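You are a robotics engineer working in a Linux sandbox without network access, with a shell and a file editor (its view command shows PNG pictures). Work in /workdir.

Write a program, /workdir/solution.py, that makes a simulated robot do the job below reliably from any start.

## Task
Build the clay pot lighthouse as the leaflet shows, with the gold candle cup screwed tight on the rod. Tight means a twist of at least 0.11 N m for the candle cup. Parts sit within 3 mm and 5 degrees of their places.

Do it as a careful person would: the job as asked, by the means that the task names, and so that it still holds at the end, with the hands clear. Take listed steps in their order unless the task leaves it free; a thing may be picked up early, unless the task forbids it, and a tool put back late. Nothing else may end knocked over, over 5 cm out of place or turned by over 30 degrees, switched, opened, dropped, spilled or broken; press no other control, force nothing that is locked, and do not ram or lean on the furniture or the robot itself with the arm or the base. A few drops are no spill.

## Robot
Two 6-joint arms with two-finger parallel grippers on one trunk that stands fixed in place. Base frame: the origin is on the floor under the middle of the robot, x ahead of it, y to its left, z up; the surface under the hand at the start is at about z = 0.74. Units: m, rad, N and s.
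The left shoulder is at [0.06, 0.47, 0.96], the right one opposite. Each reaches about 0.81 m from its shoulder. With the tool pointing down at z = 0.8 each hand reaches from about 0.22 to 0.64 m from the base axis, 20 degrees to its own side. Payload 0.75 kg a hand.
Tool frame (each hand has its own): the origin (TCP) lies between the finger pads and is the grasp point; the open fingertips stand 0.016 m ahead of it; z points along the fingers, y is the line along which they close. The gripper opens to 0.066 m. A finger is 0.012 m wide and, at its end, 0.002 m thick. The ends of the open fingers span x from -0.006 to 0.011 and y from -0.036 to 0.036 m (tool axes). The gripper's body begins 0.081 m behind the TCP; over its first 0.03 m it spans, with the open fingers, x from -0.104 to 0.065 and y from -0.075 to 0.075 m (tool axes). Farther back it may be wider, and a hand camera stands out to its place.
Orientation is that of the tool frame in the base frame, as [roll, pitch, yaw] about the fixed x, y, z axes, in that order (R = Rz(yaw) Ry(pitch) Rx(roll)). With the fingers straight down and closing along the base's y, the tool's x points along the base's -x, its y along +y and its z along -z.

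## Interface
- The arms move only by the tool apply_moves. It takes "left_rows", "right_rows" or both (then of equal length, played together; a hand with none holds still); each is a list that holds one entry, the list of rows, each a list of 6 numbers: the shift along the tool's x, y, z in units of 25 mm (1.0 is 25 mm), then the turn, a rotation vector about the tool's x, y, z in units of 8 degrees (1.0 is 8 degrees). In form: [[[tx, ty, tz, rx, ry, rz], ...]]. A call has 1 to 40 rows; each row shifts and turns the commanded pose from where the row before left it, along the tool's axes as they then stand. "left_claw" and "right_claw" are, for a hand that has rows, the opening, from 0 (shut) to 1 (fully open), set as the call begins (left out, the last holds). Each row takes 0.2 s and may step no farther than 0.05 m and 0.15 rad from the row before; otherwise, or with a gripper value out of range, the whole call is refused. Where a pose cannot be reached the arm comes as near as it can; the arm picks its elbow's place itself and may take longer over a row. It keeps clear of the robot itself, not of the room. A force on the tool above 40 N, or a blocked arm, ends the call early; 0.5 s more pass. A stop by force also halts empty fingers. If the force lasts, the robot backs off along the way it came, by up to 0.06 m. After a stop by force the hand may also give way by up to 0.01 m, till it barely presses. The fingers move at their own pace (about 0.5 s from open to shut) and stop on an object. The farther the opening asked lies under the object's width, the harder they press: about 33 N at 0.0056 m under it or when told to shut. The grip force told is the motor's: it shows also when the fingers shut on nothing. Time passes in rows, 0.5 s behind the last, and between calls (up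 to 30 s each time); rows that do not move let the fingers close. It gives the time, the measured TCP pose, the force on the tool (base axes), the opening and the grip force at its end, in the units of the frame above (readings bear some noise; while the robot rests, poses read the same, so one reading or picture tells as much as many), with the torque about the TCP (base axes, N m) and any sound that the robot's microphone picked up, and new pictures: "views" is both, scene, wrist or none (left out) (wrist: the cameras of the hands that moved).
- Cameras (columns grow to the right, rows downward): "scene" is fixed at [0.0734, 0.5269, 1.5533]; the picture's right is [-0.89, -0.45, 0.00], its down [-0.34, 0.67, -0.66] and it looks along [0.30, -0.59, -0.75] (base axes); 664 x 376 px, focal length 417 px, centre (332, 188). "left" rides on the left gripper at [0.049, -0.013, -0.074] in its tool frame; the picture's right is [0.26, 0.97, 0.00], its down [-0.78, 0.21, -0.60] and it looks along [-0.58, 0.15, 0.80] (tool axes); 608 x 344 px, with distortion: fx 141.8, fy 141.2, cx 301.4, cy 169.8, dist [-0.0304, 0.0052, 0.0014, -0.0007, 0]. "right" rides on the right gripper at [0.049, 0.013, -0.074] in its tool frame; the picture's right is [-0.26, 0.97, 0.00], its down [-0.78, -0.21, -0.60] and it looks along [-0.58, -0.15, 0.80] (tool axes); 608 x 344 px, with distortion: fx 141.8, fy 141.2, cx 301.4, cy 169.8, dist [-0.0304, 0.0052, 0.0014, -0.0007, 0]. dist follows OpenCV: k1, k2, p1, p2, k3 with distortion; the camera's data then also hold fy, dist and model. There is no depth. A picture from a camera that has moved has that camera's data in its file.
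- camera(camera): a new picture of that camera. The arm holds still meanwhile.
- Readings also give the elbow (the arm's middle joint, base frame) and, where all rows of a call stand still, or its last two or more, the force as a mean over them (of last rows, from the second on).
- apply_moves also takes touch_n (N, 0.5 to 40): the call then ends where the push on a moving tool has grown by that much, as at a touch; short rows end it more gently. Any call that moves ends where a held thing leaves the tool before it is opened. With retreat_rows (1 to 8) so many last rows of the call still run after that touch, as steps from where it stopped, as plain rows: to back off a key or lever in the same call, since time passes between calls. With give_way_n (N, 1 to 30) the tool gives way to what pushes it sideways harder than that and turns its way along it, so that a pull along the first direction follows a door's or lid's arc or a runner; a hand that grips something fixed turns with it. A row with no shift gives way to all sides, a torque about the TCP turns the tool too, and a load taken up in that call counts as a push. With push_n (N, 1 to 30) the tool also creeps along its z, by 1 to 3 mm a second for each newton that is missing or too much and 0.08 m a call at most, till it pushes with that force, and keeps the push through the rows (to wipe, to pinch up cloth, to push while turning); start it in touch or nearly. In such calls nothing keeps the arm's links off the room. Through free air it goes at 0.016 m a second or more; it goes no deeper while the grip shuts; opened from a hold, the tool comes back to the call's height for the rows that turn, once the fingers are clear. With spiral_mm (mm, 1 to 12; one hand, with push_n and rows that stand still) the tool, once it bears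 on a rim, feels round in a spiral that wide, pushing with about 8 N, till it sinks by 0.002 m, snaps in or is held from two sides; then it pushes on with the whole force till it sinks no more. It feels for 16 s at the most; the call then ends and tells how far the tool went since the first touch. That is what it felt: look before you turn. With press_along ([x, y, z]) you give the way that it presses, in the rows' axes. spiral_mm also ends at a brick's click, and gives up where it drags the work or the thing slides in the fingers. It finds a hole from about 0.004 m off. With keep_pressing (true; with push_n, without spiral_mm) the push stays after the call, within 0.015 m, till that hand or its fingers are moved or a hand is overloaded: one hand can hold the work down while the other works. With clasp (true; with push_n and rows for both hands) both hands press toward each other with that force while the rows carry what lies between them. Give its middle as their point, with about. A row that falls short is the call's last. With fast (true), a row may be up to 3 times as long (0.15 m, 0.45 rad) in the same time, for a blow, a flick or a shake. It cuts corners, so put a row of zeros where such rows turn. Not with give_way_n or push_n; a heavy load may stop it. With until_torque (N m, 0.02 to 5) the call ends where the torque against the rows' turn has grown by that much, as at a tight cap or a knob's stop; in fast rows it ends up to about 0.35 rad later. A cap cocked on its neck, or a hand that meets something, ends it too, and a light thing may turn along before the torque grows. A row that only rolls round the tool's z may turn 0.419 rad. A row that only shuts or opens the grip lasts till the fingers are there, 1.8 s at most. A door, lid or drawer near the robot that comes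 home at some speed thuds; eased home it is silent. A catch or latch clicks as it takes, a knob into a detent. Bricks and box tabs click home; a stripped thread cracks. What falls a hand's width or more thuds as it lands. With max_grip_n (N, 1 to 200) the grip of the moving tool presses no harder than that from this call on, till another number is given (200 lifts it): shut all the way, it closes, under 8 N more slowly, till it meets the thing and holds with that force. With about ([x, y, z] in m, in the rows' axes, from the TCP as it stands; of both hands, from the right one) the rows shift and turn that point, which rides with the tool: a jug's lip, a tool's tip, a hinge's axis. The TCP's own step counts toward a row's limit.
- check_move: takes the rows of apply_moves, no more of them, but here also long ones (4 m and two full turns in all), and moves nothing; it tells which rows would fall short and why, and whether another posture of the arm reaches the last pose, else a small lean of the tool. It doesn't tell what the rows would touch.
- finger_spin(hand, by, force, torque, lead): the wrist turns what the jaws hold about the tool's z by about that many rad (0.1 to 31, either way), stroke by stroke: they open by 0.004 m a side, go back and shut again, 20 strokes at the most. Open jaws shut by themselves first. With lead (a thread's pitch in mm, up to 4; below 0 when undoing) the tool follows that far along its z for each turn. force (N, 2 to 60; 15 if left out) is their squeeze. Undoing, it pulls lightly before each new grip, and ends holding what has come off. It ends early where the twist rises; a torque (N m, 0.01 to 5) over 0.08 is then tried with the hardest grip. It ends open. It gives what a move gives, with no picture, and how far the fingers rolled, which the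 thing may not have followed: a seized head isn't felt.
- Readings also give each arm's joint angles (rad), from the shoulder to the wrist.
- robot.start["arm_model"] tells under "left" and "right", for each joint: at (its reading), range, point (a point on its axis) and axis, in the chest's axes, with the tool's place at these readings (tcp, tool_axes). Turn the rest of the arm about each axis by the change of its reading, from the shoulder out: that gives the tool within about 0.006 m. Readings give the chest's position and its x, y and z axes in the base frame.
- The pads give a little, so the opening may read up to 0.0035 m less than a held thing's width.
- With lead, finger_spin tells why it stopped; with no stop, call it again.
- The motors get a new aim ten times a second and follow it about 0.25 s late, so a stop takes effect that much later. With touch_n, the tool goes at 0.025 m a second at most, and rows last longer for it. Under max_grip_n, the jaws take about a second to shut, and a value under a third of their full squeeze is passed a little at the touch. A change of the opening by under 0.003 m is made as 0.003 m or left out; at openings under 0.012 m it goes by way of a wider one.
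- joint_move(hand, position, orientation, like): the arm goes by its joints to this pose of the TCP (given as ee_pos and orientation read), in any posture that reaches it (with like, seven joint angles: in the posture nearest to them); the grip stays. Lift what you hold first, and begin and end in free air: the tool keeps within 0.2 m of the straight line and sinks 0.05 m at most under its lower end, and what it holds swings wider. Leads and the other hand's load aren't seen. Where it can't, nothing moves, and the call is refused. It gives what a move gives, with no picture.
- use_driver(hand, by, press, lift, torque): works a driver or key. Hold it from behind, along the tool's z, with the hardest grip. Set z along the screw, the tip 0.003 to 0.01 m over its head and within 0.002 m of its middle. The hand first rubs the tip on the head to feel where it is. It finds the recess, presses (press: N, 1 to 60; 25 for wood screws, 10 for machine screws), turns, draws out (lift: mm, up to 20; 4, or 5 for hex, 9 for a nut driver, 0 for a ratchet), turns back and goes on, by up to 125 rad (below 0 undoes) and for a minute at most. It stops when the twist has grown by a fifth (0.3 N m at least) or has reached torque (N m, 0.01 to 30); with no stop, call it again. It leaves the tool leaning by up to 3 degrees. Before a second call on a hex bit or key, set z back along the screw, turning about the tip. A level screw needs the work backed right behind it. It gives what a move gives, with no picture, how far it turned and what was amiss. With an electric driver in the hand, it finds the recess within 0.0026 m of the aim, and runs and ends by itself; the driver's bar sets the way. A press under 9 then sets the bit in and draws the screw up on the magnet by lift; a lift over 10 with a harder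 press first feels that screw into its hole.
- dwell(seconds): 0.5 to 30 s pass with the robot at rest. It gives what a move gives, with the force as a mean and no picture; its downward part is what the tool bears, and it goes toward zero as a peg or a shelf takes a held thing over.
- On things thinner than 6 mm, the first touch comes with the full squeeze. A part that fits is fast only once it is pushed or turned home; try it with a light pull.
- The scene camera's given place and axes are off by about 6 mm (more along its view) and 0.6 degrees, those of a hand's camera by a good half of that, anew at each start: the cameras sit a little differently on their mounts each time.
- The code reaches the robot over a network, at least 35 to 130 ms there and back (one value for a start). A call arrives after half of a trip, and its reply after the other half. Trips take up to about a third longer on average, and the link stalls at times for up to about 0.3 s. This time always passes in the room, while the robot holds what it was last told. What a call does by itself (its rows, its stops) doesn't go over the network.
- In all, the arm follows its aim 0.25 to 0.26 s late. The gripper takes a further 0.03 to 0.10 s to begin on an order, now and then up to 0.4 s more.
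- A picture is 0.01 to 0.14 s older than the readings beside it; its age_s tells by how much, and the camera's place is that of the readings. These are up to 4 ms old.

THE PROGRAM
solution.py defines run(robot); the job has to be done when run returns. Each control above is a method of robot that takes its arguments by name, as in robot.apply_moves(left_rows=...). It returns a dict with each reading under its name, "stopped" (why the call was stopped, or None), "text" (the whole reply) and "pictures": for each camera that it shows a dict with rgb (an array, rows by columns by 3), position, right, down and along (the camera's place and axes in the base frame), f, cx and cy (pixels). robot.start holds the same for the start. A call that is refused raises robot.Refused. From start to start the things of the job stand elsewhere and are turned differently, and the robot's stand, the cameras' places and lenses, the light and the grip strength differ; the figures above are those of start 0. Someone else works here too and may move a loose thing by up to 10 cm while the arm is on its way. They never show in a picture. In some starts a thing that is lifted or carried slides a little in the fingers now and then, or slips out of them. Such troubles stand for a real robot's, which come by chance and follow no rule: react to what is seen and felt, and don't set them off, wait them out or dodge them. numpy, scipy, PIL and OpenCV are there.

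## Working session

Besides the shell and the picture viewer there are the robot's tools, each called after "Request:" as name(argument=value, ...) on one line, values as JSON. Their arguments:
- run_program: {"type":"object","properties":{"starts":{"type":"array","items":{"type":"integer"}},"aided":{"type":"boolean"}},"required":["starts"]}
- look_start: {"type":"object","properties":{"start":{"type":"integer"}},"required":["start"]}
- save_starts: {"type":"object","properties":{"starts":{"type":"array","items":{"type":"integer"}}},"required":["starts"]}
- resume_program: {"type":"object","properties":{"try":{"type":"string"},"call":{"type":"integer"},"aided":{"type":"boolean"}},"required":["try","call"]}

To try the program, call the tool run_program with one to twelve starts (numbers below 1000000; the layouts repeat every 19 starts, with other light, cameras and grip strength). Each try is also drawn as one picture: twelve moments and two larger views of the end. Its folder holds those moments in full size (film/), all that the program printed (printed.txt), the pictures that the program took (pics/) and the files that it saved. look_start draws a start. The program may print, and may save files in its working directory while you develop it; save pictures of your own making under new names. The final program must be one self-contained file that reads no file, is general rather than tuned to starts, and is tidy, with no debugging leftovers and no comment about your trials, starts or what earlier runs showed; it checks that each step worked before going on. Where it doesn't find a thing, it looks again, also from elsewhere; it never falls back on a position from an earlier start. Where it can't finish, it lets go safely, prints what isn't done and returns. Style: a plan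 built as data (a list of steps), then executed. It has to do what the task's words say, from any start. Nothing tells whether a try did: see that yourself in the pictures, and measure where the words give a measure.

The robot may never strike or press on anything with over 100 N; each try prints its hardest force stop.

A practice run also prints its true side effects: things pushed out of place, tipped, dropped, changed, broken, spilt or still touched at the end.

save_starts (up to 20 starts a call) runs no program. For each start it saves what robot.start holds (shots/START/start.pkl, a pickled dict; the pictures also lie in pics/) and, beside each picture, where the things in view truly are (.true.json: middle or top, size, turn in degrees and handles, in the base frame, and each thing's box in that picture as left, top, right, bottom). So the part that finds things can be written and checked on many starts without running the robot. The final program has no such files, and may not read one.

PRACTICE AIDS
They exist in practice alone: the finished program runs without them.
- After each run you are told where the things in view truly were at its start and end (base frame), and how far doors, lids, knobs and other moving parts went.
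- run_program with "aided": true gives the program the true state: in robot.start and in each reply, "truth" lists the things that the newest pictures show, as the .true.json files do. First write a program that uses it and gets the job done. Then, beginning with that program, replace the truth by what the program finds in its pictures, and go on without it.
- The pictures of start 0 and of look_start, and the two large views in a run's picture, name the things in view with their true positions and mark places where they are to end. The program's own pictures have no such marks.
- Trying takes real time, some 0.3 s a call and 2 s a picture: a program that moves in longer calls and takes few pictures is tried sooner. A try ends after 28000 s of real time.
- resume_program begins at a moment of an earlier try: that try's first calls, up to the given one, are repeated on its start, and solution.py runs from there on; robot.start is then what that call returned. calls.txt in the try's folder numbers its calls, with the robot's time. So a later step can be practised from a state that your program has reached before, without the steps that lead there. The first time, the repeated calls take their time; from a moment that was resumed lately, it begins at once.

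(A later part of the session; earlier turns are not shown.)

```bash
cd /workdir; cat > dev/sh.sh <<'E'
#!/bin/bash
# sh.sh run from-pattern [lines] [exclude]
sed -n "/$2/,\$p" /workdir/runs/$1/dev.txt | grep -v "${4:-zzzz}" | cut -c1-${W:-190} | head -n ${3:-60}
E
chmod +x dev/sh.sh; dev/sh.sh 021_start7 "== 6" 150 "look\|vs base" | awk 'NR<32 || /roll -2.70/ || NR>95' | head -90
```

```text
== 6 start the cup on the rod @285 t=420.2
  pick cup left lean 15 turn -30 score 1.78 @285
    trim 2x [-1.3 1.4 -6.1] -> [0.3 -1.1 -1.3]
    trim 2x [-2.6 1.7 -6.6] -> [-0.3 0.1 0.1]
    trim 1x [-0.8 1.2 0.0] -> [-0.4 0.0 -0.2]
    trim 6x [0.1 -0.4 -6.3] -> [0.2 0.2 -1.7]
   dip True moved [-0.7 1.2 -11.3] left -1.3 @320
   dip True moved [0.0 0.0 0.0] left -0.2 @322
   release cup foot 157.8 true [0.907, 0.93] @322
cup: 1.1 mm off the axis, +0.5 mm high, 1.8 degrees
  truth red[-1.0 1.0]z20t0 white[-1.0 1.0]z68t0 blue[-1.0 1.0]z108t0 saucer[-2.0 0.0]z148t0 cup[0.0 0.0]z158t0 | err bas1 red2 whi2 blu3 sau3 cup2 can2 tub3 roo4
== 7 screw the cup tight @326 t=480.0
    trim 1x [0.1 -0.7 -4.2] -> [0.3 1.3 -1.3]
    roll -2.70 @335 lead [1.6 -1.4 6.5 -1.3 -4.7 5.6] M 0.01 w 0.0658 tip [3.0 -1.4 175.7] tilt 0.9 est 157.9 | cup 35.0 0.907 0 base 152.0 [0.4, 0.066] 0
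    trim 1x [-0.9 1.3 -0.6] -> [0.1 0.1 -0.9]
    roll -1.80 @342 lead [1.4 16.6 1.4 -2.9 0.4 -2.7] M -0.01 w 0.0429 tip [0.8 1.0 175.9] tilt 1.0 est 157.8 | cup -16.0 0.907 1 base 152.0 [0.4, 0.066] 0
    roll -0.90 @343 lead [1.7 16.0 3.6 -5.3 -0.1 -1.4] M -0.03 w 0.0429 tip [0.8 0.5 176.2] tilt 1.2 est 157.8 | cup -67.0 0.907 0 base 151.0 [0.399, 0.066] 0
    roll -0.00 @344 lead [-0.1 16.6 2.0 -4.1 -0.3 -10.0] M 0.01 w 0.0429 tip [-0.0 0.3 176.1] tilt 1.1 est 157.8 | cup -118.0 0.907 0 base 151.0 [0.399, 0.067] 0
    roll 0.90 @345 lead [-1.5 16.2 2.9 -5.3 -1.9 -7.2] M -0.05 w 0.0429 tip [-0.8 -0.2 176.1] tilt 1.2 est 157.8 | cup -170.0 0.907 0 base 151.0 [0.398, 0.067] 0
    roll 1.80 @346 lead [-2.7 16.4 2.5 -3.2 -3.8 -9.7] M -0.07 w 0.0426 tip [-1.3 0.1 176.1] tilt 1.0 est 157.8 | cup 138.0 0.906 0 base 151.0 [0.399, 0.067] 0
    roll 2.70 @347 lead [-0.8 16.3 2.2 -5.8 -6.7 -8.7] M -0.02 w 0.0429 tip [-1.4 0.9 176.0] tilt 1.1 est 157.8 | cup 87.0 0.906 0 base 151.0 [0.399, 0.066] 0
    roll 2.70 @348 lead [-0.3 15.7 3.3 -6.6 -6.8 -4.2] M -0.01 w 0.0429 tip [-1.2 0.8 176.0] tilt 1.2 est 157.8 | cup 87.0 0.906 0 base 151.0 [0.399, 0.066] 0
    roll -2.70 @352 lead [0.9 2.2 1.4 -2.4 -4.0 7.5] M 0.01 w 0.0658 tip [-1.4 0.9 175.6] tilt 1.4 est 157.8 | cup 87.0 0.906 0 base 151.0 [0.399, 0.066] 0
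    roll -1.80 @357 lead [1.6 15.8 1.6 -2.8 -3.7 -8.1] M -0.08 w 0.042 tip [-0.1 0.3 176.4] tilt 1.6 est 157.3 | cup 39.0 0.906 0 base 151.0 [0.399, 0.066] 0
    roll -0.90 @358 lead [2.7 16.7 -0.7 -5.2 -3.4 -3.1] M -0.02 w 0.042 tip [-0.4 0.7 176.2] tilt 1.7 est 157.3 | cup -12.0 0.906 0 base 151.0 [0.399, 0.066] 0
    roll -0.00 @359 lead [3.4 16.6 -1.5 -4.8 -2.0 -3.0] M -0.05 w 0.042 tip [0.0 0.9 175.9] tilt 1.7 est 157.3 | cup -63.0 0.906 0 base 151.0 [0.399, 0.066] 0
    roll 0.90 @360 lead [3.2 15.9 0.1 -3.0 -2.7 -6.3] M -0.06 w 0.042 tip [0.3 1.0 176.0] tilt 1.6 est 157.3 | cup -114.0 0.906 0 base 150.0 [0.399, 0.066] 0
    roll 1.80 @361 lead [3.2 14.9 2.4 -3.5 -1.5 -3.5] M -0.02 w 0.0423 tip [0.8 0.3 176.1] tilt 1.7 est 157.3 | cup -166.0 0.905 0 base 150.0 [0.399, 0.066] 0
    roll 2.70 @362 lead [1.9 15.1 1.7 -1.4 0.8 -7.9] M -0.03 w 0.042 tip [0.8 -0.1 176.0] tilt 1.6 est 157.3 | cup 143.0 0.905 0 base 150.0 [0.399, 0.066] 0
    roll 2.70 @363 lead [1.9 14.9 2.0 -1.5 0.5 -0.9] M -0.02 w 0.042 tip [0.8 -0.1 176.0] tilt 1.6 est 157.3 | cup 143.0 0.905 0 base 150.0 [0.399, 0.066] 0
    roll -2.70 @367 lead [0.8 3.2 2.9 0.2 -2.4 7.6] M 0.02 w 0.0661 tip [1.0 -0.3 178.6] tilt 1.9 est 157.3 | cup 143.0 0.905 0 base 150.0 [0.399, 0.066] 0
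    roll -2.70 @386 lead [0.1 2.4 6.4 -1.2 -5.7 11.3] M -0.01 w 0.0661 tip [-0.7 0.2 175.0] tilt 2.0 est 156.3 | cup -168.0 0.905 0 base 150.0 [0.398, 0.066] 0
    roll -2.70 @406 lead [-0.1 2.0 4.8 -0.7 -1.5 3.2] M 0.02 w 0.0658 tip [0.0 0.2 175.7] tilt 2.1 est 155.4 | cup -116.0 0.904 0 base 149.0 [0.398, 0.066] 0
    roll -2.70 @430 lead [-0.4 0.9 4.1 1.9 -1.8 6.9] M 0.05 w 0.0661 tip [0.4 -0.5 171.9] tilt 2.3 est 154.6 | cup -61.0 0.903 0 base 143.0 [0.397, 0.066] 0
    roll -2.70 @448 lead [0.4 2.3 1.1 0.3 -5.4 4.4] M 0.01 w 0.0661 tip [-1.0 2.6 173.6] tilt 2.9 est 153.7 | cup -13.0 0.902 0 base 134.0 [0.398, 0.067] 0
    roll -2.70 @487 lead [0.9 3.3 5.4 0.4 -6.1 4.2] M -0.01 w 0.0661 tip [-1.0 1.4 173.3] tilt 3.0 est 152.8 | cup 34.0 0.901 0 base 133.0 [0.397, 0.067] 0
    trim 7x [0.0 -0.8 -5.3] -> [0.3 -0.2 0.1]
    roll -2.50 @500 lead [0.6 17.2 -1.5 -0.8 -0.4 -2.6] M -0.00 w 0.0429 tip [-0.4 1.4 168.8] tilt 3.6 est 152.1 | cup 22.0 0.901 0 base 133.0 [0.397, 0.066] 0
    roll -2.30 @501 lead [0.8 16.6 -0.8 -0.9 -0.8 -2.0] M -0.02 w 0.0429 tip [-0.3 1.4 168.7] tilt 3.7 est 152.1 | cup 11.0 0.901 0 base 133.0 [0.397, 0.066] 0
    roll -2.10 @502 lead [0.6 17.4 -2.1 -0.3 0.6 -4.7] M -0.03 w 0.0429 tip [-0.3 1.4 168.7] tilt 3.6 est 152.1 | cup -1.0 0.901 0 base 133.0 [0.397, 0.066] 0
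    roll -1.90 @503 lead [0.9 16.5 -0.6 -0.9 -0.7 -3.9] M -0.04 w 0.0429 tip [-0.2 1.4 168.7] tilt 3.7 est 152.1 | cup -12.0 0.901 0 base 133.0 [0.397, 0.066] 0
    roll -1.70 @504 lead [0.7 17.0 -1.5 -0.3 0.3 -6.9] M -0.05 w 0.0429 tip [-0.2 1.4 168.7] tilt 3.6 est 152.1 | cup -23.0 0.901 0 base 133.0 [0.397, 0.066] 0
    roll -1.50 @505 lead [1.4 16.9 -1.8 -2.8 -1.5 -1.9] M -0.05 w 0.0429 tip [-0.6 1.6 168.6] tilt 3.8 est 152.1 | cup -33.0 0.901 0 base 131.0 [0.396, 0.067] 0
    roll -1.30 @506 lead [2.1 16.2 -0.4 -0.4 -1.9 -2.4] M -0.03 w 0.0429 tip [0.2 2.0 168.6] tilt 3.7 est 152.1 | cup -24.0 0.901 1 base 128.0 [0.394, 0.065] 1
    roll -1.10 @507 lead [0.3 16.6 -1.8 -2.1 0.2 -5.4] M -0.04 w 0.0426 tip [-0.7 1.0 168.4] tilt 3.7 est 152.1 | cup -26.0 0.901 0 base 122.0 [0.391, 0.065] 0
    roll -0.90 @508 lead [-1.1 14.1 3.1 -3.1 -2.3 -10.4] M -0.05 w 0.0426 tip [-1.1 0.0 168.5] tilt 3.8 est 152.1 | cup -37.0 0.901 0 base 120.0 [0.389, 0.065] 0
    roll -0.70 @509 lead [-2.0 14.0 2.8 -4.1 -2.1 -11.5] M -0.05 w 0.0423 tip [-1.6 -0.4 168.4] tilt 3.8 est 152.1 | cup -46.0 0.901 0 base 118.0 [0.389, 0.067] 0
    roll -0.50 @510 lead [-1.5 14.6 1.9 -3.2 -2.0 -8.6] M -0.08 w 0.0423 tip [-1.4 0.0 168.4] tilt 3.8 est 152.1 | cup -56.0 0.901 0 base 115.0 [0.389, 0.068] 0
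    roll -0.30 @511 lead [-1.1 14.3 2.4 -3.5 -2.6 -11.6] M -0.12 w 0.0423 tip [-1.3 0.1 168.4] tilt 3.8 est 152.1 | cup -67.0 0.901 0 base 112.0 [0.39, 0.07] 0
    roll -0.10 @512 lead [-0.7 15.2 1.4 -0.8 -3.0 -14.5] M -0.15 w 0.0423 tip [-0.9 0.9 168.6] tilt 3.7 est 152.1 | cup -77.0 0.901 0 base 108.0 [0.391, 0.071] 0
    roll 0.10 @513 lead [-0.6 15.9 -0.1 -0.6 -1.2 -16.5] M -0.19 w 0.0423 tip [-0.8 0.9 168.5] tilt 3.7 est 152.1 | cup -88.0 0.901 0 base 104.0 [0.392, 0.072] 0
    roll 0.30 @514 lead [0.0 14.9 1.3 -0.5 -1.7 -15.8] M -0.19 w 0.0423 tip [-0.4 1.0 168.4] tilt 3.7 est 152.1 | cup -99.0 0.901 0 base 97.0 [0.394, 0.073] 0
    roll 0.50 @515 lead [0.6 15.9 -0.8 -1.2 0.5 -13.8] M -0.14 w 0.0423 tip [-0.3 1.1 168.3] tilt 3.7 est 152.1 | cup -110.0 0.901 0 base 91.0 [0.395, 0.074] 0
    roll 0.70 @516 lead [0.0 16.4 -1.7 -0.6 1.5 -10.8] M -0.18 w 0.0423 tip [-0.4 1.0 168.3] tilt 3.6 est 152.1 | cup -121.0 0.901 0 base 87.0 [0.397, 0.074] 0
    roll 0.90 @517 lead [1.1 15.6 -0.7 -1.9 1.0 -10.2] M -0.16 w 0.0423 tip [-0.1 1.0 168.2] tilt 3.7 est 152.1 | cup -131.0 0.901 0 base 78.0 [0.398, 0.074] 0
    roll 1.10 @518 lead [0.8 16.1 -1.4 -1.3 1.1 -17.0] M -0.25 w 0.0423 tip [-0.2 1.2 168.2] tilt 3.7 est 152.1 | cup -142.0 0.901 0 base 70.0 [0.4, 0.074] 0
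    roll 1.30 @519 lead [2.0 14.2 1.9 -2.1 -1.8 -14.5] M -0.16 w 0.0426 tip [0.2 1.4 168.2] tilt 3.7 est 152.1 | cup -153.0 0.901 0 base 61.0 [0.401, 0.073] 0
    roll 1.50 @520 lead [2.3 16.0 -2.0 -1.5 2.1 -18.9] M -0.24 w 0.0426 tip [0.4 1.5 168.0] tilt 3.6 est 152.1 | cup -163.0 0.901 0 base 51.0 [0.403, 0.073] 0
    roll 1.70 @521 lead [2.0 15.3 -0.5 -0.5 -1.3 -16.2] M -0.17 w 0.0426 tip [0.2 1.9 168.1] tilt 3.7 est 152.1 | cup -175.0 0.901 0 base 41.0 [0.404, 0.072] 0
    roll 1.90 @522 lead [1.9 16.0 -1.7 1.5 -0.4 -16.5] M -0.19 w 0.0426 tip [0.4 2.2 168.1] tilt 3.6 est 152.1 | cup 174.0 0.901 0 base 30.0 [0.405, 0.071] 0
    roll 2.10 @523 lead [2.3 15.3 -0.4 1.0 -0.8 -16.4] M -0.17 w 0.0426 tip [0.6 2.1 168.1] tilt 3.6 est 152.1 | cup 163.0 0.901 0 base 19.0 [0.405, 0.069] 0
    roll 2.30 @524 lead [2.9 15.7 -1.0 1.4 -1.0 -16.2] M -0.22 w 0.0426 tip [0.8 2.5 168.1] tilt 3.6 est 152.1 | cup 152.0 0.901 0 base 14.0 [0.406, 0.068] 0
    roll 2.50 @525 lead [2.5 15.1 1.3 2.3 -5.6 -13.2] M -0.16 w 0.0426 tip [0.5 2.9 168.5] tilt 3.7 est 152.1 | cup 145.0 0.901 0 base 8.0 [0.407, 0.067] 0
    roll 2.70 @526 lead [3.5 15.0 2.2 4.1 -8.8 -9.8] M -0.07 w 0.0418 tip [0.9 3.8 168.8] tilt 3.8 est 152.1 | cup 139.0 0.901 0 base 3.0 [0.409, 0.065] 0
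    roll -2.70 @531 lead [10.7 14.4 6.9 6.1 -7.4 19.2] M 0.12 w 0.0655 tip [5.9 7.2 177.6] tilt 3.0 est 152.1 | cup -168.0 0.902 20 base 56.0 [0.364, 0.066] 20
    trim 8x [-0.3 -7.5 -9.6] -> [-2.2 -1.2 -5.0]
    trim 8x [-1.8 0.0 -5.1] -> [-0.3 -0.1 -0.0]
    trim 8x [5.7 -1.7 -0.3] -> [1.6 -0.6 0.7]
    trim 8x [2.8 -1.6 0.5] -> [0.9 -1.7 -1.3]
!! screw the cup tight: the fingers missed the cup @569
!! screw the cup tight: the tower is not in sight @576
!! screw the cup tight: the tower is not in sight @582
GAVE UP
```

```bash
cd /workdir; ls; ls src dev runs | head -100; wc src/*.py
```

```text
__pycache__
dev
montage.py
pics
runs
shots
solution.py
src
start0
tmp
dev:
bundle.py
cal0.py
cal1.py
cmds.py
crop.py
crops.py
ed.py
fing0.py
fing1.py
fric.py
kin1.py
kinfit.py
leaf.py
lib0.py
lib1.py
load.py
mk.sh
mkset.py
mock.py
moved.py
prof0.py
quant.py
replay0.py
seed.py
sh.sh
state.py
sv.py
t_plan.py
t_survey.py
truth.py
vis0.py
x1.py
x1a.py
x1b.py
x1c.py
x1d.py
x1e.py
x1f.py
x2.py
x_common.py
x_dev.py
x_exp.py

runs:
002_start1
003_start0
004_start2
005_start2
007_start2
008_start2
009_start2
010_start2
011_start2
012_start2
013_start2
014_start0
014_start1
014_start10
014_start11
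014_start2
014_start3
014_start4
014_start5
014_start6
014_start7
014_start8
014_start9
015_start12
015_start13
015_start14
015_start15
015_start16
015_start17
015_start18
016_start0
016_start2
016_start7
017_start0
018_start0
019_start0
020_start0
021_start2
021_start3
021_start4
021_start7

src:
a_geom.py
b_parts.py
c_arm.py
d_view.py
e_map.py
e_search.py
f_move.py
g_room.py
h_plan.py
i_build.py
j_run.py
  107   323  2702 src/a_geom.py
  108   920  5913 src/b_parts.py
  151   969  7171 src/c_arm.py
  242  1667 12622 src/d_view.py
  223  1130  9854 src/e_map.py
  200  1209 10056 src/e_search.py
  119   726  6033 src/f_move.py
  122   797  6116 src/g_room.py
  181  1055  7964 src/h_plan.py
  418  2191 19976 src/i_build.py
   37   172  1498 src/j_run.py
 1908 11159 89905 total
```

```bash
cd /workdir; cat src/a_geom.py src/b_parts.py src/c_arm.py
```

```text
"""Builds the clay pot lighthouse with two arms and their hand cameras."""
import itertools
from dataclasses import dataclass, field

import cv2
import numpy as np
from scipy.sparse.csgraph import dijkstra
from scipy.spatial.distance import cdist
from scipy.spatial.transform import Rotation

MM = 1e-3
DEG = np.pi / 180
UP = np.array([0.0, 0.0, 1.0])


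# ---------------------------------------------------------------- geometry

def unit(v):
    return v / np.maximum(np.linalg.norm(v, axis=-1, keepdims=True), 1e-12)


def length(v):
    return float(np.linalg.norm(v))


def rot(w):
    return cv2.Rodrigues(np.asarray(w, float))[0]


def rotvec(R):
    return Rotation.from_matrix(R).as_rotvec()


def rot_y(a):
    c, s = np.cos(a), np.sin(a)
    return np.array([[c, 0, s], [0, 1, 0], [-s, 0, c]])


def rot_z(a):
    c, s = np.cos(a), np.sin(a)
    return np.array([[c, -s, 0], [s, c, 0], [0, 0, 1]])


def skew(v):
    return np.array([[0, -v[2], v[1]], [v[2], 0, -v[0]], [-v[1], v[0], 0]])


def angle(a, b):
    return float(np.arccos(np.clip(unit(a) @ unit(b), -1, 1)))


def swing(a, b):
    """The shortest rotation that turns direction a into direction b."""
    return rot(unit(np.cross(a, b)) * angle(a, b))


def across(axis):
    """Two unit vectors square to the axis and to each other."""
    u = unit(np.cross(axis, [0, 1.0, 0] if abs(axis[1]) < 0.9 else [1.0, 0, 0]))
    return u, np.cross(axis, u)


def heading(azimuth):
    return np.array([np.cos(azimuth), np.sin(azimuth), 0.0])


def tool_axes(azimuth, lean):
    """Tool pointing down, leaning ahead along the azimuth, its camera trailing."""
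    return rot_z(azimuth) @ rot_y(-lean) @ np.diag([-1.0, 1.0, -1.0])


@dataclass
class Pose:
    p: np.ndarray
    R: np.ndarray

    def __call__(self, points):
        return np.asarray(points) @ self.R.T + self.p

    def __matmul__(self, other):
        return Pose(self(other.p), self.R @ other.R)

    def inverse(self):
        return Pose(-self.R.T @ self.p, self.R.T)

    def shifted(self, d):
        return Pose(self.p + d, self.R)

    def nudged(self, twist):
        return Pose(self.p + twist[:3], rot(twist[3:6]) @ self.R)

    def to(self, other):
        """The twist that leads from this pose to the other."""
        return np.r_[other.p - self.p, rotvec(other.R @ self.R.T)]

    @property
    def axis(self):
        return self.R[:, 2]


def upright(p, axis=UP):
    return Pose(np.array(p, float), swing(UP, axis) if axis @ UP > -0.999 else rot_y(np.pi))


def carry_over(lever):
    """Turns a twist about one point into the same twist about a point that lever away."""
    return np.block([[np.eye(3), -skew(lever)], [np.zeros((3, 3)), np.eye(3)]])


# ---------------------------------------------------------------- the parts

def circles(rings, count):
    return np.array([r * heading(a) + z * UP for r, z in rings for a in np.arange(count) * 2 * np.pi / count])


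class Shape:
    """A solid of revolution, given by its profile (radius, height) in mm. Its plain corners
    show no edge; its posts (radius, from, to) are cylinders that enclose it."""

    def __init__(self, paint, profile, plain=(), posts=None):
        self.paint = paint
        self.profile = np.array(profile, float) * MM
        self.radius, self.height = self.profile.max(0)
        self.posts = np.array(posts) * MM if posts else [(self.radius, 0, self.height)]
        self.hull = circles([(radius, z) for radius, *ends in self.posts for z in ends], 12)
        self.rings = [i for i, (r, _) in enumerate(profile)
                      if r > 0 and i not in plain and profile.index(profile[i]) == i]
        # The corners of the convex body without a thin rod, and the tilts at which it can lie on a side.
        solid = np.array([point for point in profile if point[0] > 3.2], np.float32)
        corners = cv2.convexHull(solid)[:, 0] * MM
        self.body = circles(corners, 20)
        self.side_tilts = [np.arctan2(dz, dr) for dr, dz in np.roll(corners, -1, 0) - corners if dz > 6 * MM]

    def hides(self, pose, points, eye, skin=0.4 * MM):
        """Which of the lines from the points to the eye run through the surface."""
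        far = np.linalg.norm(eye - points, axis=1)[:, None]
        way, start = (eye - points) / far, points - pose.p
        z, dz = (start @ pose.axis)[:, None], (way @ pose.axis)[:, None]
        ss = (start * start).sum(1)[:, None] - z * z
        sw = (start * way).sum(1)[:, None] - z * dz
        ww = 1 - dz * dz
        (r0, z0), (r1, z1) = self.profile[:-1].T, self.profile[1:].T
        flat = abs(z1 - z0) < 1e-5
        t = (z0[flat] - z) / np.where(abs(dz) < 1e-9, 1e-9, dz)
        rr = ss + 2 * t * sw + t * t * ww
        hit = ((t > skin) & (t < far) & ((rr - r0[flat] ** 2) * (rr - r1[flat] ** 2) < 0)).any(1)
        r0, z0, r1, z1 = r0[~flat], z0[~flat], r1[~flat], z1[~flat]
        slope = (r1 - r0) / (z1 - z0)
        r = r0 + slope * (z - z0)
        a, b, c = ww - (slope * dz) ** 2, sw - r * slope * dz, ss - r * r
        a = np.where(abs(a) < 1e-9, 1e-9, a)
        disc = b * b - a * c
        for sign in (-1, 1):
            t = (sign * np.sqrt(np.maximum(disc, 0)) - b) / a
            h = z + t * dz
            hit |= ((disc > 1e-9 * abs(a)) & (t > skin) & (t < far) & ((h - z0) * (h - z1) < 0)).any(1)
        return hit

    def outline(self, pose, eye, step):
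        """Points and tangents of the rings and side lines that show from the eye,
        and for each the side on which it borders the background (0: on neither)."""
        axis, e = pose.axis, eye - pose.p
        ez = e @ axis
        off = max(length(e - ez * axis), 1e-6)
        u = unit(e - ez * axis) if off > 1e-5 else across(axis)[0]
        v = np.cross(axis, u)
        points, tangents = [], []
        for r, z in self.profile[self.rings]:
            n = int(np.clip(2 * np.pi * r / step, 8, 140))
            a = (np.arange(n)[:, None] + 0.5) * 2 * np.pi / n
            points.append(pose.p + z * axis + r * (np.cos(a) * u + np.sin(a) * v))
            tangents.append(np.cos(a) * v - np.sin(a) * u)
        for (r0, z0), (r1, z1) in zip(self.profile[:-1], self.profile[1:]):
            if z1 - z0 < 1.5 * MM:
                continue
            slope = (r1 - r0) / (z1 - z0)
            c = (r0 + slope * (ez - z0)) / off
            if abs(c) < 0.98:
                n = int(np.clip((z1 - z0) * off / length(e) / step, 1, 50))
                t = (np.arange(n)[:, None] + 0.5) / n
                for sign in (1, -1):
                    out = c * u + sign * np.sqrt(1 - c * c) * v
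                    points.append(pose.p + (z0 + t * (z1 - z0)) * axis + (r0 + t * (r1 - r0)) * out)
                    tangents.append(np.tile(unit(axis + slope * out), (n, 1)))
        points, tangents = np.vstack(points), np.vstack(tangents)
        shown = ~self.hides(pose, points, eye)
        points, tangents = points[shown], tangents[shown]
        ray = unit(points - eye)
        side = unit(np.cross(ray, tangents)) * 0.2 * step
        behind = points + 0.2 * ray
        covered = self.hides(pose, np.vstack([behind + side, behind - side]), eye).reshape(2, -1)
        return points, tangents, covered[1].astype(int) - covered[0].astype(int)


def pot(paint, foot, collar, shoulder, top, height):
    return Shape(paint, [(0, 0), (foot, 0), (collar, 11.3), (shoulder, 11.3), (top, height), (4, height),
                         (4, height - 3), (0, height - 3)], plain=(3, 6))


SHAPES = {
    "base": Shape("white", [(0, 0), (59.3, 0), (57.4, 19), (2.95, 19), (2.95, 161.7), (0, 161.7)], plain=(3,),
                  posts=[(60, 0, 20), (6, 20, 162)]),
    "red": pot("red", 32.4, 32.8, 31.4, 22.7, 56.1),
    "white": pot("white", 28.8, 29.4, 26.7, 19.3, 48),
    "blue": pot("blue", 25.5, 25.9, 23.3, 16, 40.2),
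    "saucer": Shape("dark", [(3.5, 0), (29.9, 0), (29.9, 11.7), (28, 11.7), (28, 3), (3.5, 3), (3.5, 0)],
                    plain=(0, 3, 4)),
    "cup": Shape("yellow", [(0, 0), (12, 0), (12, 13), (21.45, 13), (21.45, 23.3), (20.1, 23.3), (20.1, 15), (0, 15)],
                 plain=(2, 5, 6)),
    "candle": Shape("white", [(0, 0), (19, 0), (19, 16.8), (2.1, 16.8), (4.1, 20.9), (3.9, 26.8), (0, 33.3)],
                    plain=(3, 4, 5), posts=[(19, 0, 17), (4, 17, 33)]),
    "tube": Shape("yellow", [(23.4, 0), (25.45, 0), (25.45, 61.2), (23.4, 61.2), (23.4, 0)], plain=(0, 3)),
    "roof": Shape("dark", [(0, 0), (20, 0), (20, 9.8), (30.2, 9.8), (4.2, 26.2), (8.5, 28.2), (8.5, 38.2), (4.5, 42),
                           (0, 42)], plain=(2, 4, 7), posts=[(30, 0, 14), (20, 14, 21), (9, 21, 42)]),
}


# ---------------------------------------------------------------- the arms

ELBOW_OFFSET, UPPER_ARM, FOREARM, HAND = 0.0596, 0.3, 0.3, 0.2
JOINT_LOW = np.array([-3.0, -1.7, 0.36, -1.6, 0.28, -2.95])
JOINT_HIGH = np.array([3.0, 1.18, 2.95, 1.6, 2.12, 2.95])
JOINT_PACE = np.array([1.5, 1.5, 1.2, 1, 1, 0.8])
FULL_OPENING = 0.066
# How far the arm may differ from its readings: joint zeros, place and tilt of the
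# shoulder, place and tilt of the tool, sag of shoulder, elbow and wrist.
FLAW_SIGMA = np.array([0.02, 0.015, 0.02, 0.05, 0.035, 0.04, 0.004, 0.004, 0.003, 0.006, 0.006,
                       0.001, 0.001, 0.001, 0.004, 0.004, 0.01, 0.01, 0.01])
# Straight edges of a finger: (x, outward from the pad, z) of both ends, in the tool's frame.
FINGER_EDGES = np.array([[(-1.61, 0.14, 15), (-23.91, 6.19, -48)], [(-1.5, 0, 16.17), (7.5, 0, 16.6)],
                         [(8.76, 2.88, 15), (16.52, 18.05, -22)]]) * MM
FINGER_HULLS = [np.array(h) * MM for h in (
    [(-2, 0, 16.5), (8.5, 0, 16.5), (-2, 2.5, 16.5), (8.5, 2.5, 16.5),
     (-27, 6, -56), (26, 6, -56), (-27, 32, -56), (24, 32, -56)],
    [(-27, 6, -52), (-27, 34, -52), (24, 5, -38), (24, 28, -38), (34, 6, -52), (34, 32, -52),
     (34, 6, -60), (34, 34, -60), (-27, 6, -81), (-27, 36, -81), (24, 6, -81), (24, 36, -81)])]
HAND_HULLS = [np.array(list(itertools.product(*box))) * MM for box in (
    [(-104, 65), (-75, 75), (-81, -125)], [(-40, 60), (-40, 40), (-125, -240)])]


class Halt(Exception):
    """A step cannot go on as it is."""


class Stop(Halt):
    """The robot ended an arm's call early."""

    def __init__(self, reason, arm):
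        super().__init__(reason)
        self.arm = arm


def read_pose(reply, name):
    return Pose(np.array(reply[name + "_ee_pos"], float),
                Rotation.from_euler("xyz", reply[name + "_orientation"]).as_matrix())


def joint_line(start, end, step):
    n = int(np.max(abs(end - start) * JOINT_PACE) / step) + 1
    return [start + (end - start) * (k + 1) / n for k in range(n)]


class Arm:
    """Kinematics of one arm, as read and as calibrated, and what it was last told."""

    def __init__(self, name, start):
        self.name = name
        self.sign = 1 if name == "right" else -1
        self.shoulder = np.array(start["chest position"]) + start["arm_model"][name]["point"][1]
        self.flaws = np.zeros(len(FLAW_SIGMA))
        self.aim = read_pose(start, name)
        self.burden = np.zeros(6)
        self.take(start)
        self.mount = self.aim.inverse() @ camera_pose(start["pictures"][name])

    def take(self, reply):
        self.q = self.inverse(read_pose(reply, self.name))
        self.joints = list(reply[self.name + "_joint angles"])
        self.width = reply[self.name + "_width"]
        self.twist = -reply[self.name + "_moment"][2]

    def command(self):
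        return self.inverse(self.aim)

    def lag(self, q, way):
        """By how much each joint trails its command while it goes that way (0: while it is relaxed).
        The burden is what a heavy load adds to this while it is raised."""
        upper, fore, hand = np.sin([q[1] + 0.2, q[1] + q[2], q[1] + q[2] + q[4]])
        reach = (upper + fore) / 2 + hand / 6
        droop = np.array([0, 0.025 - 0.049 * reach, 0, 0, -0.02 * hand, 0])
        friction = np.array([0.003, 0.013 + 0.009 * reach, 0.011, 0.004, 0.005, 0.004])
        return droop + way * friction + self.burden * (0.7 - 0.3 * way)

    def chain(self, q):
        """Elbow, wrist and tool as the motors tell them."""
        R = rot_z(self.sign * q[0]) @ rot_y(q[1])
        elbow = self.shoulder + R @ [ELBOW_OFFSET, 0, UPPER_ARM]
        R = R @ rot_y(q[2])
        wrist = elbow + FOREARM * R[:, 2]
        R = R @ rot_z(self.sign * q[3]) @ rot_y(q[4]) @ rot_z(self.sign * q[5])
        return elbow, wrist, Pose(wrist + HAND * R[:, 2], R)

    def forward(self, q):
        return self.chain(q)[2]

    def inverse(self, pose):
        """Joint angles for a pose as read; beyond reach, those of the stretched arm."""
        w = pose.p - HAND * pose.axis - self.shoulder
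        upper, kink = np.hypot(ELBOW_OFFSET, UPPER_ARM), np.arctan2(ELBOW_OFFSET, UPPER_ARM)
        bend = np.arccos(np.clip((w @ w - upper ** 2 - FOREARM ** 2) / (2 * upper * FOREARM), -1, 1))
        pan = np.arctan2(w[1], w[0])
        lift = (np.arctan2(np.hypot(w[0], w[1]), w[2]) - kink
                - np.arctan2(FOREARM * np.sin(bend), upper + FOREARM * np.cos(bend)))
        M = (rot_z(pan) @ rot_y(lift + bend + kink)).T @ pose.R
        return np.array([self.sign * pan, lift, bend + kink, self.sign * np.arctan2(M[1, 2], M[0, 2]),
                         np.arccos(np.clip(M[2, 2], -1, 1)), self.sign * np.arctan2(M[2, 1], -M[2, 0])])

    def true_pose(self, q=None, flaws=None):
        """Where the tool is at these readings, by the calibration."""
        q = self.q if q is None else q
        f = self.flaws if flaws is None else flaws
        fore = q[1] + q[2]
        sag = f[16:19] * np.sin([q[1], fore, fore + q[4]])
        tool = self.forward(q + f[:6] + [0, sag[0], sag[1], 0, sag[2], 0])
        tilt = rot([f[9], f[10], 0])
        stand = Pose(self.shoulder + f[6:9] - tilt @ self.shoulder, tilt)
        return stand @ tool @ Pose(f[11:14], rot([f[14], f[15], 0]))

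    def flange(self):
        """The tool's frame about whose z the wrist truly rolls."""
        return self.true_pose(flaws=np.r_[self.flaws[:11], np.zeros(5), self.flaws[16:]])

    def point_jacobian(self, point):
        """How the joints move a point of the room that rides with the hand."""
        local = self.true_pose().inverse()(point)
        return np.array([(self.true_pose(self.q + d)(local) - point) / 1e-5 for d in np.eye(6) * 1e-5]).T

    def flaw_jacobian(self, q=None):
        here = self.true_pose(q)
        return np.array([here.to(self.true_pose(q, self.flaws + d)) / 1e-5
                         for d in np.eye(len(self.flaws)) * 1e-5]).T

    def solve(self, pose):
        """The readings at which the tool truly has this pose, or None."""
        plain = self.inverse(pose)
        if np.any((plain < JOINT_LOW - 0.16) | (plain > JOINT_HIGH + 0.16)):
            return None
        q = plain - self.flaws[:6]
        for _ in range(4):
            q = q + plain - self.inverse(self.true_pose(q))
        fits = np.all((q > JOINT_LOW) & (q < JOINT_HIGH))
        return q if fits and length(self.true_pose(q).p - pose.p) < 0.2 * MM else None

    def bearing(self, p):
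        return float(np.arctan2(p[1] - self.shoulder[1], p[0] - self.shoulder[0]))

    def finger_hulls(self, width=None):
        half = [0, (self.width if width is None else width) / 2, 0]
        return [(hull + half) * [1, side, 1] for side in (1, -1) for hull in FINGER_HULLS]

    def body_hulls(self):
        """Corners of boxes around the hand and the links, in the base frame."""
        elbow, wrist, _ = self.chain(self.q)
        cube = np.array(list(itertools.product((-0.04, 0.04), repeat=3)))
        links = [np.vstack([a + cube, b + cube]) for a, b in ((self.shoulder, elbow), (elbow, wrist))]
        return [self.true_pose()(hull) for hull in HAND_HULLS] + links
```

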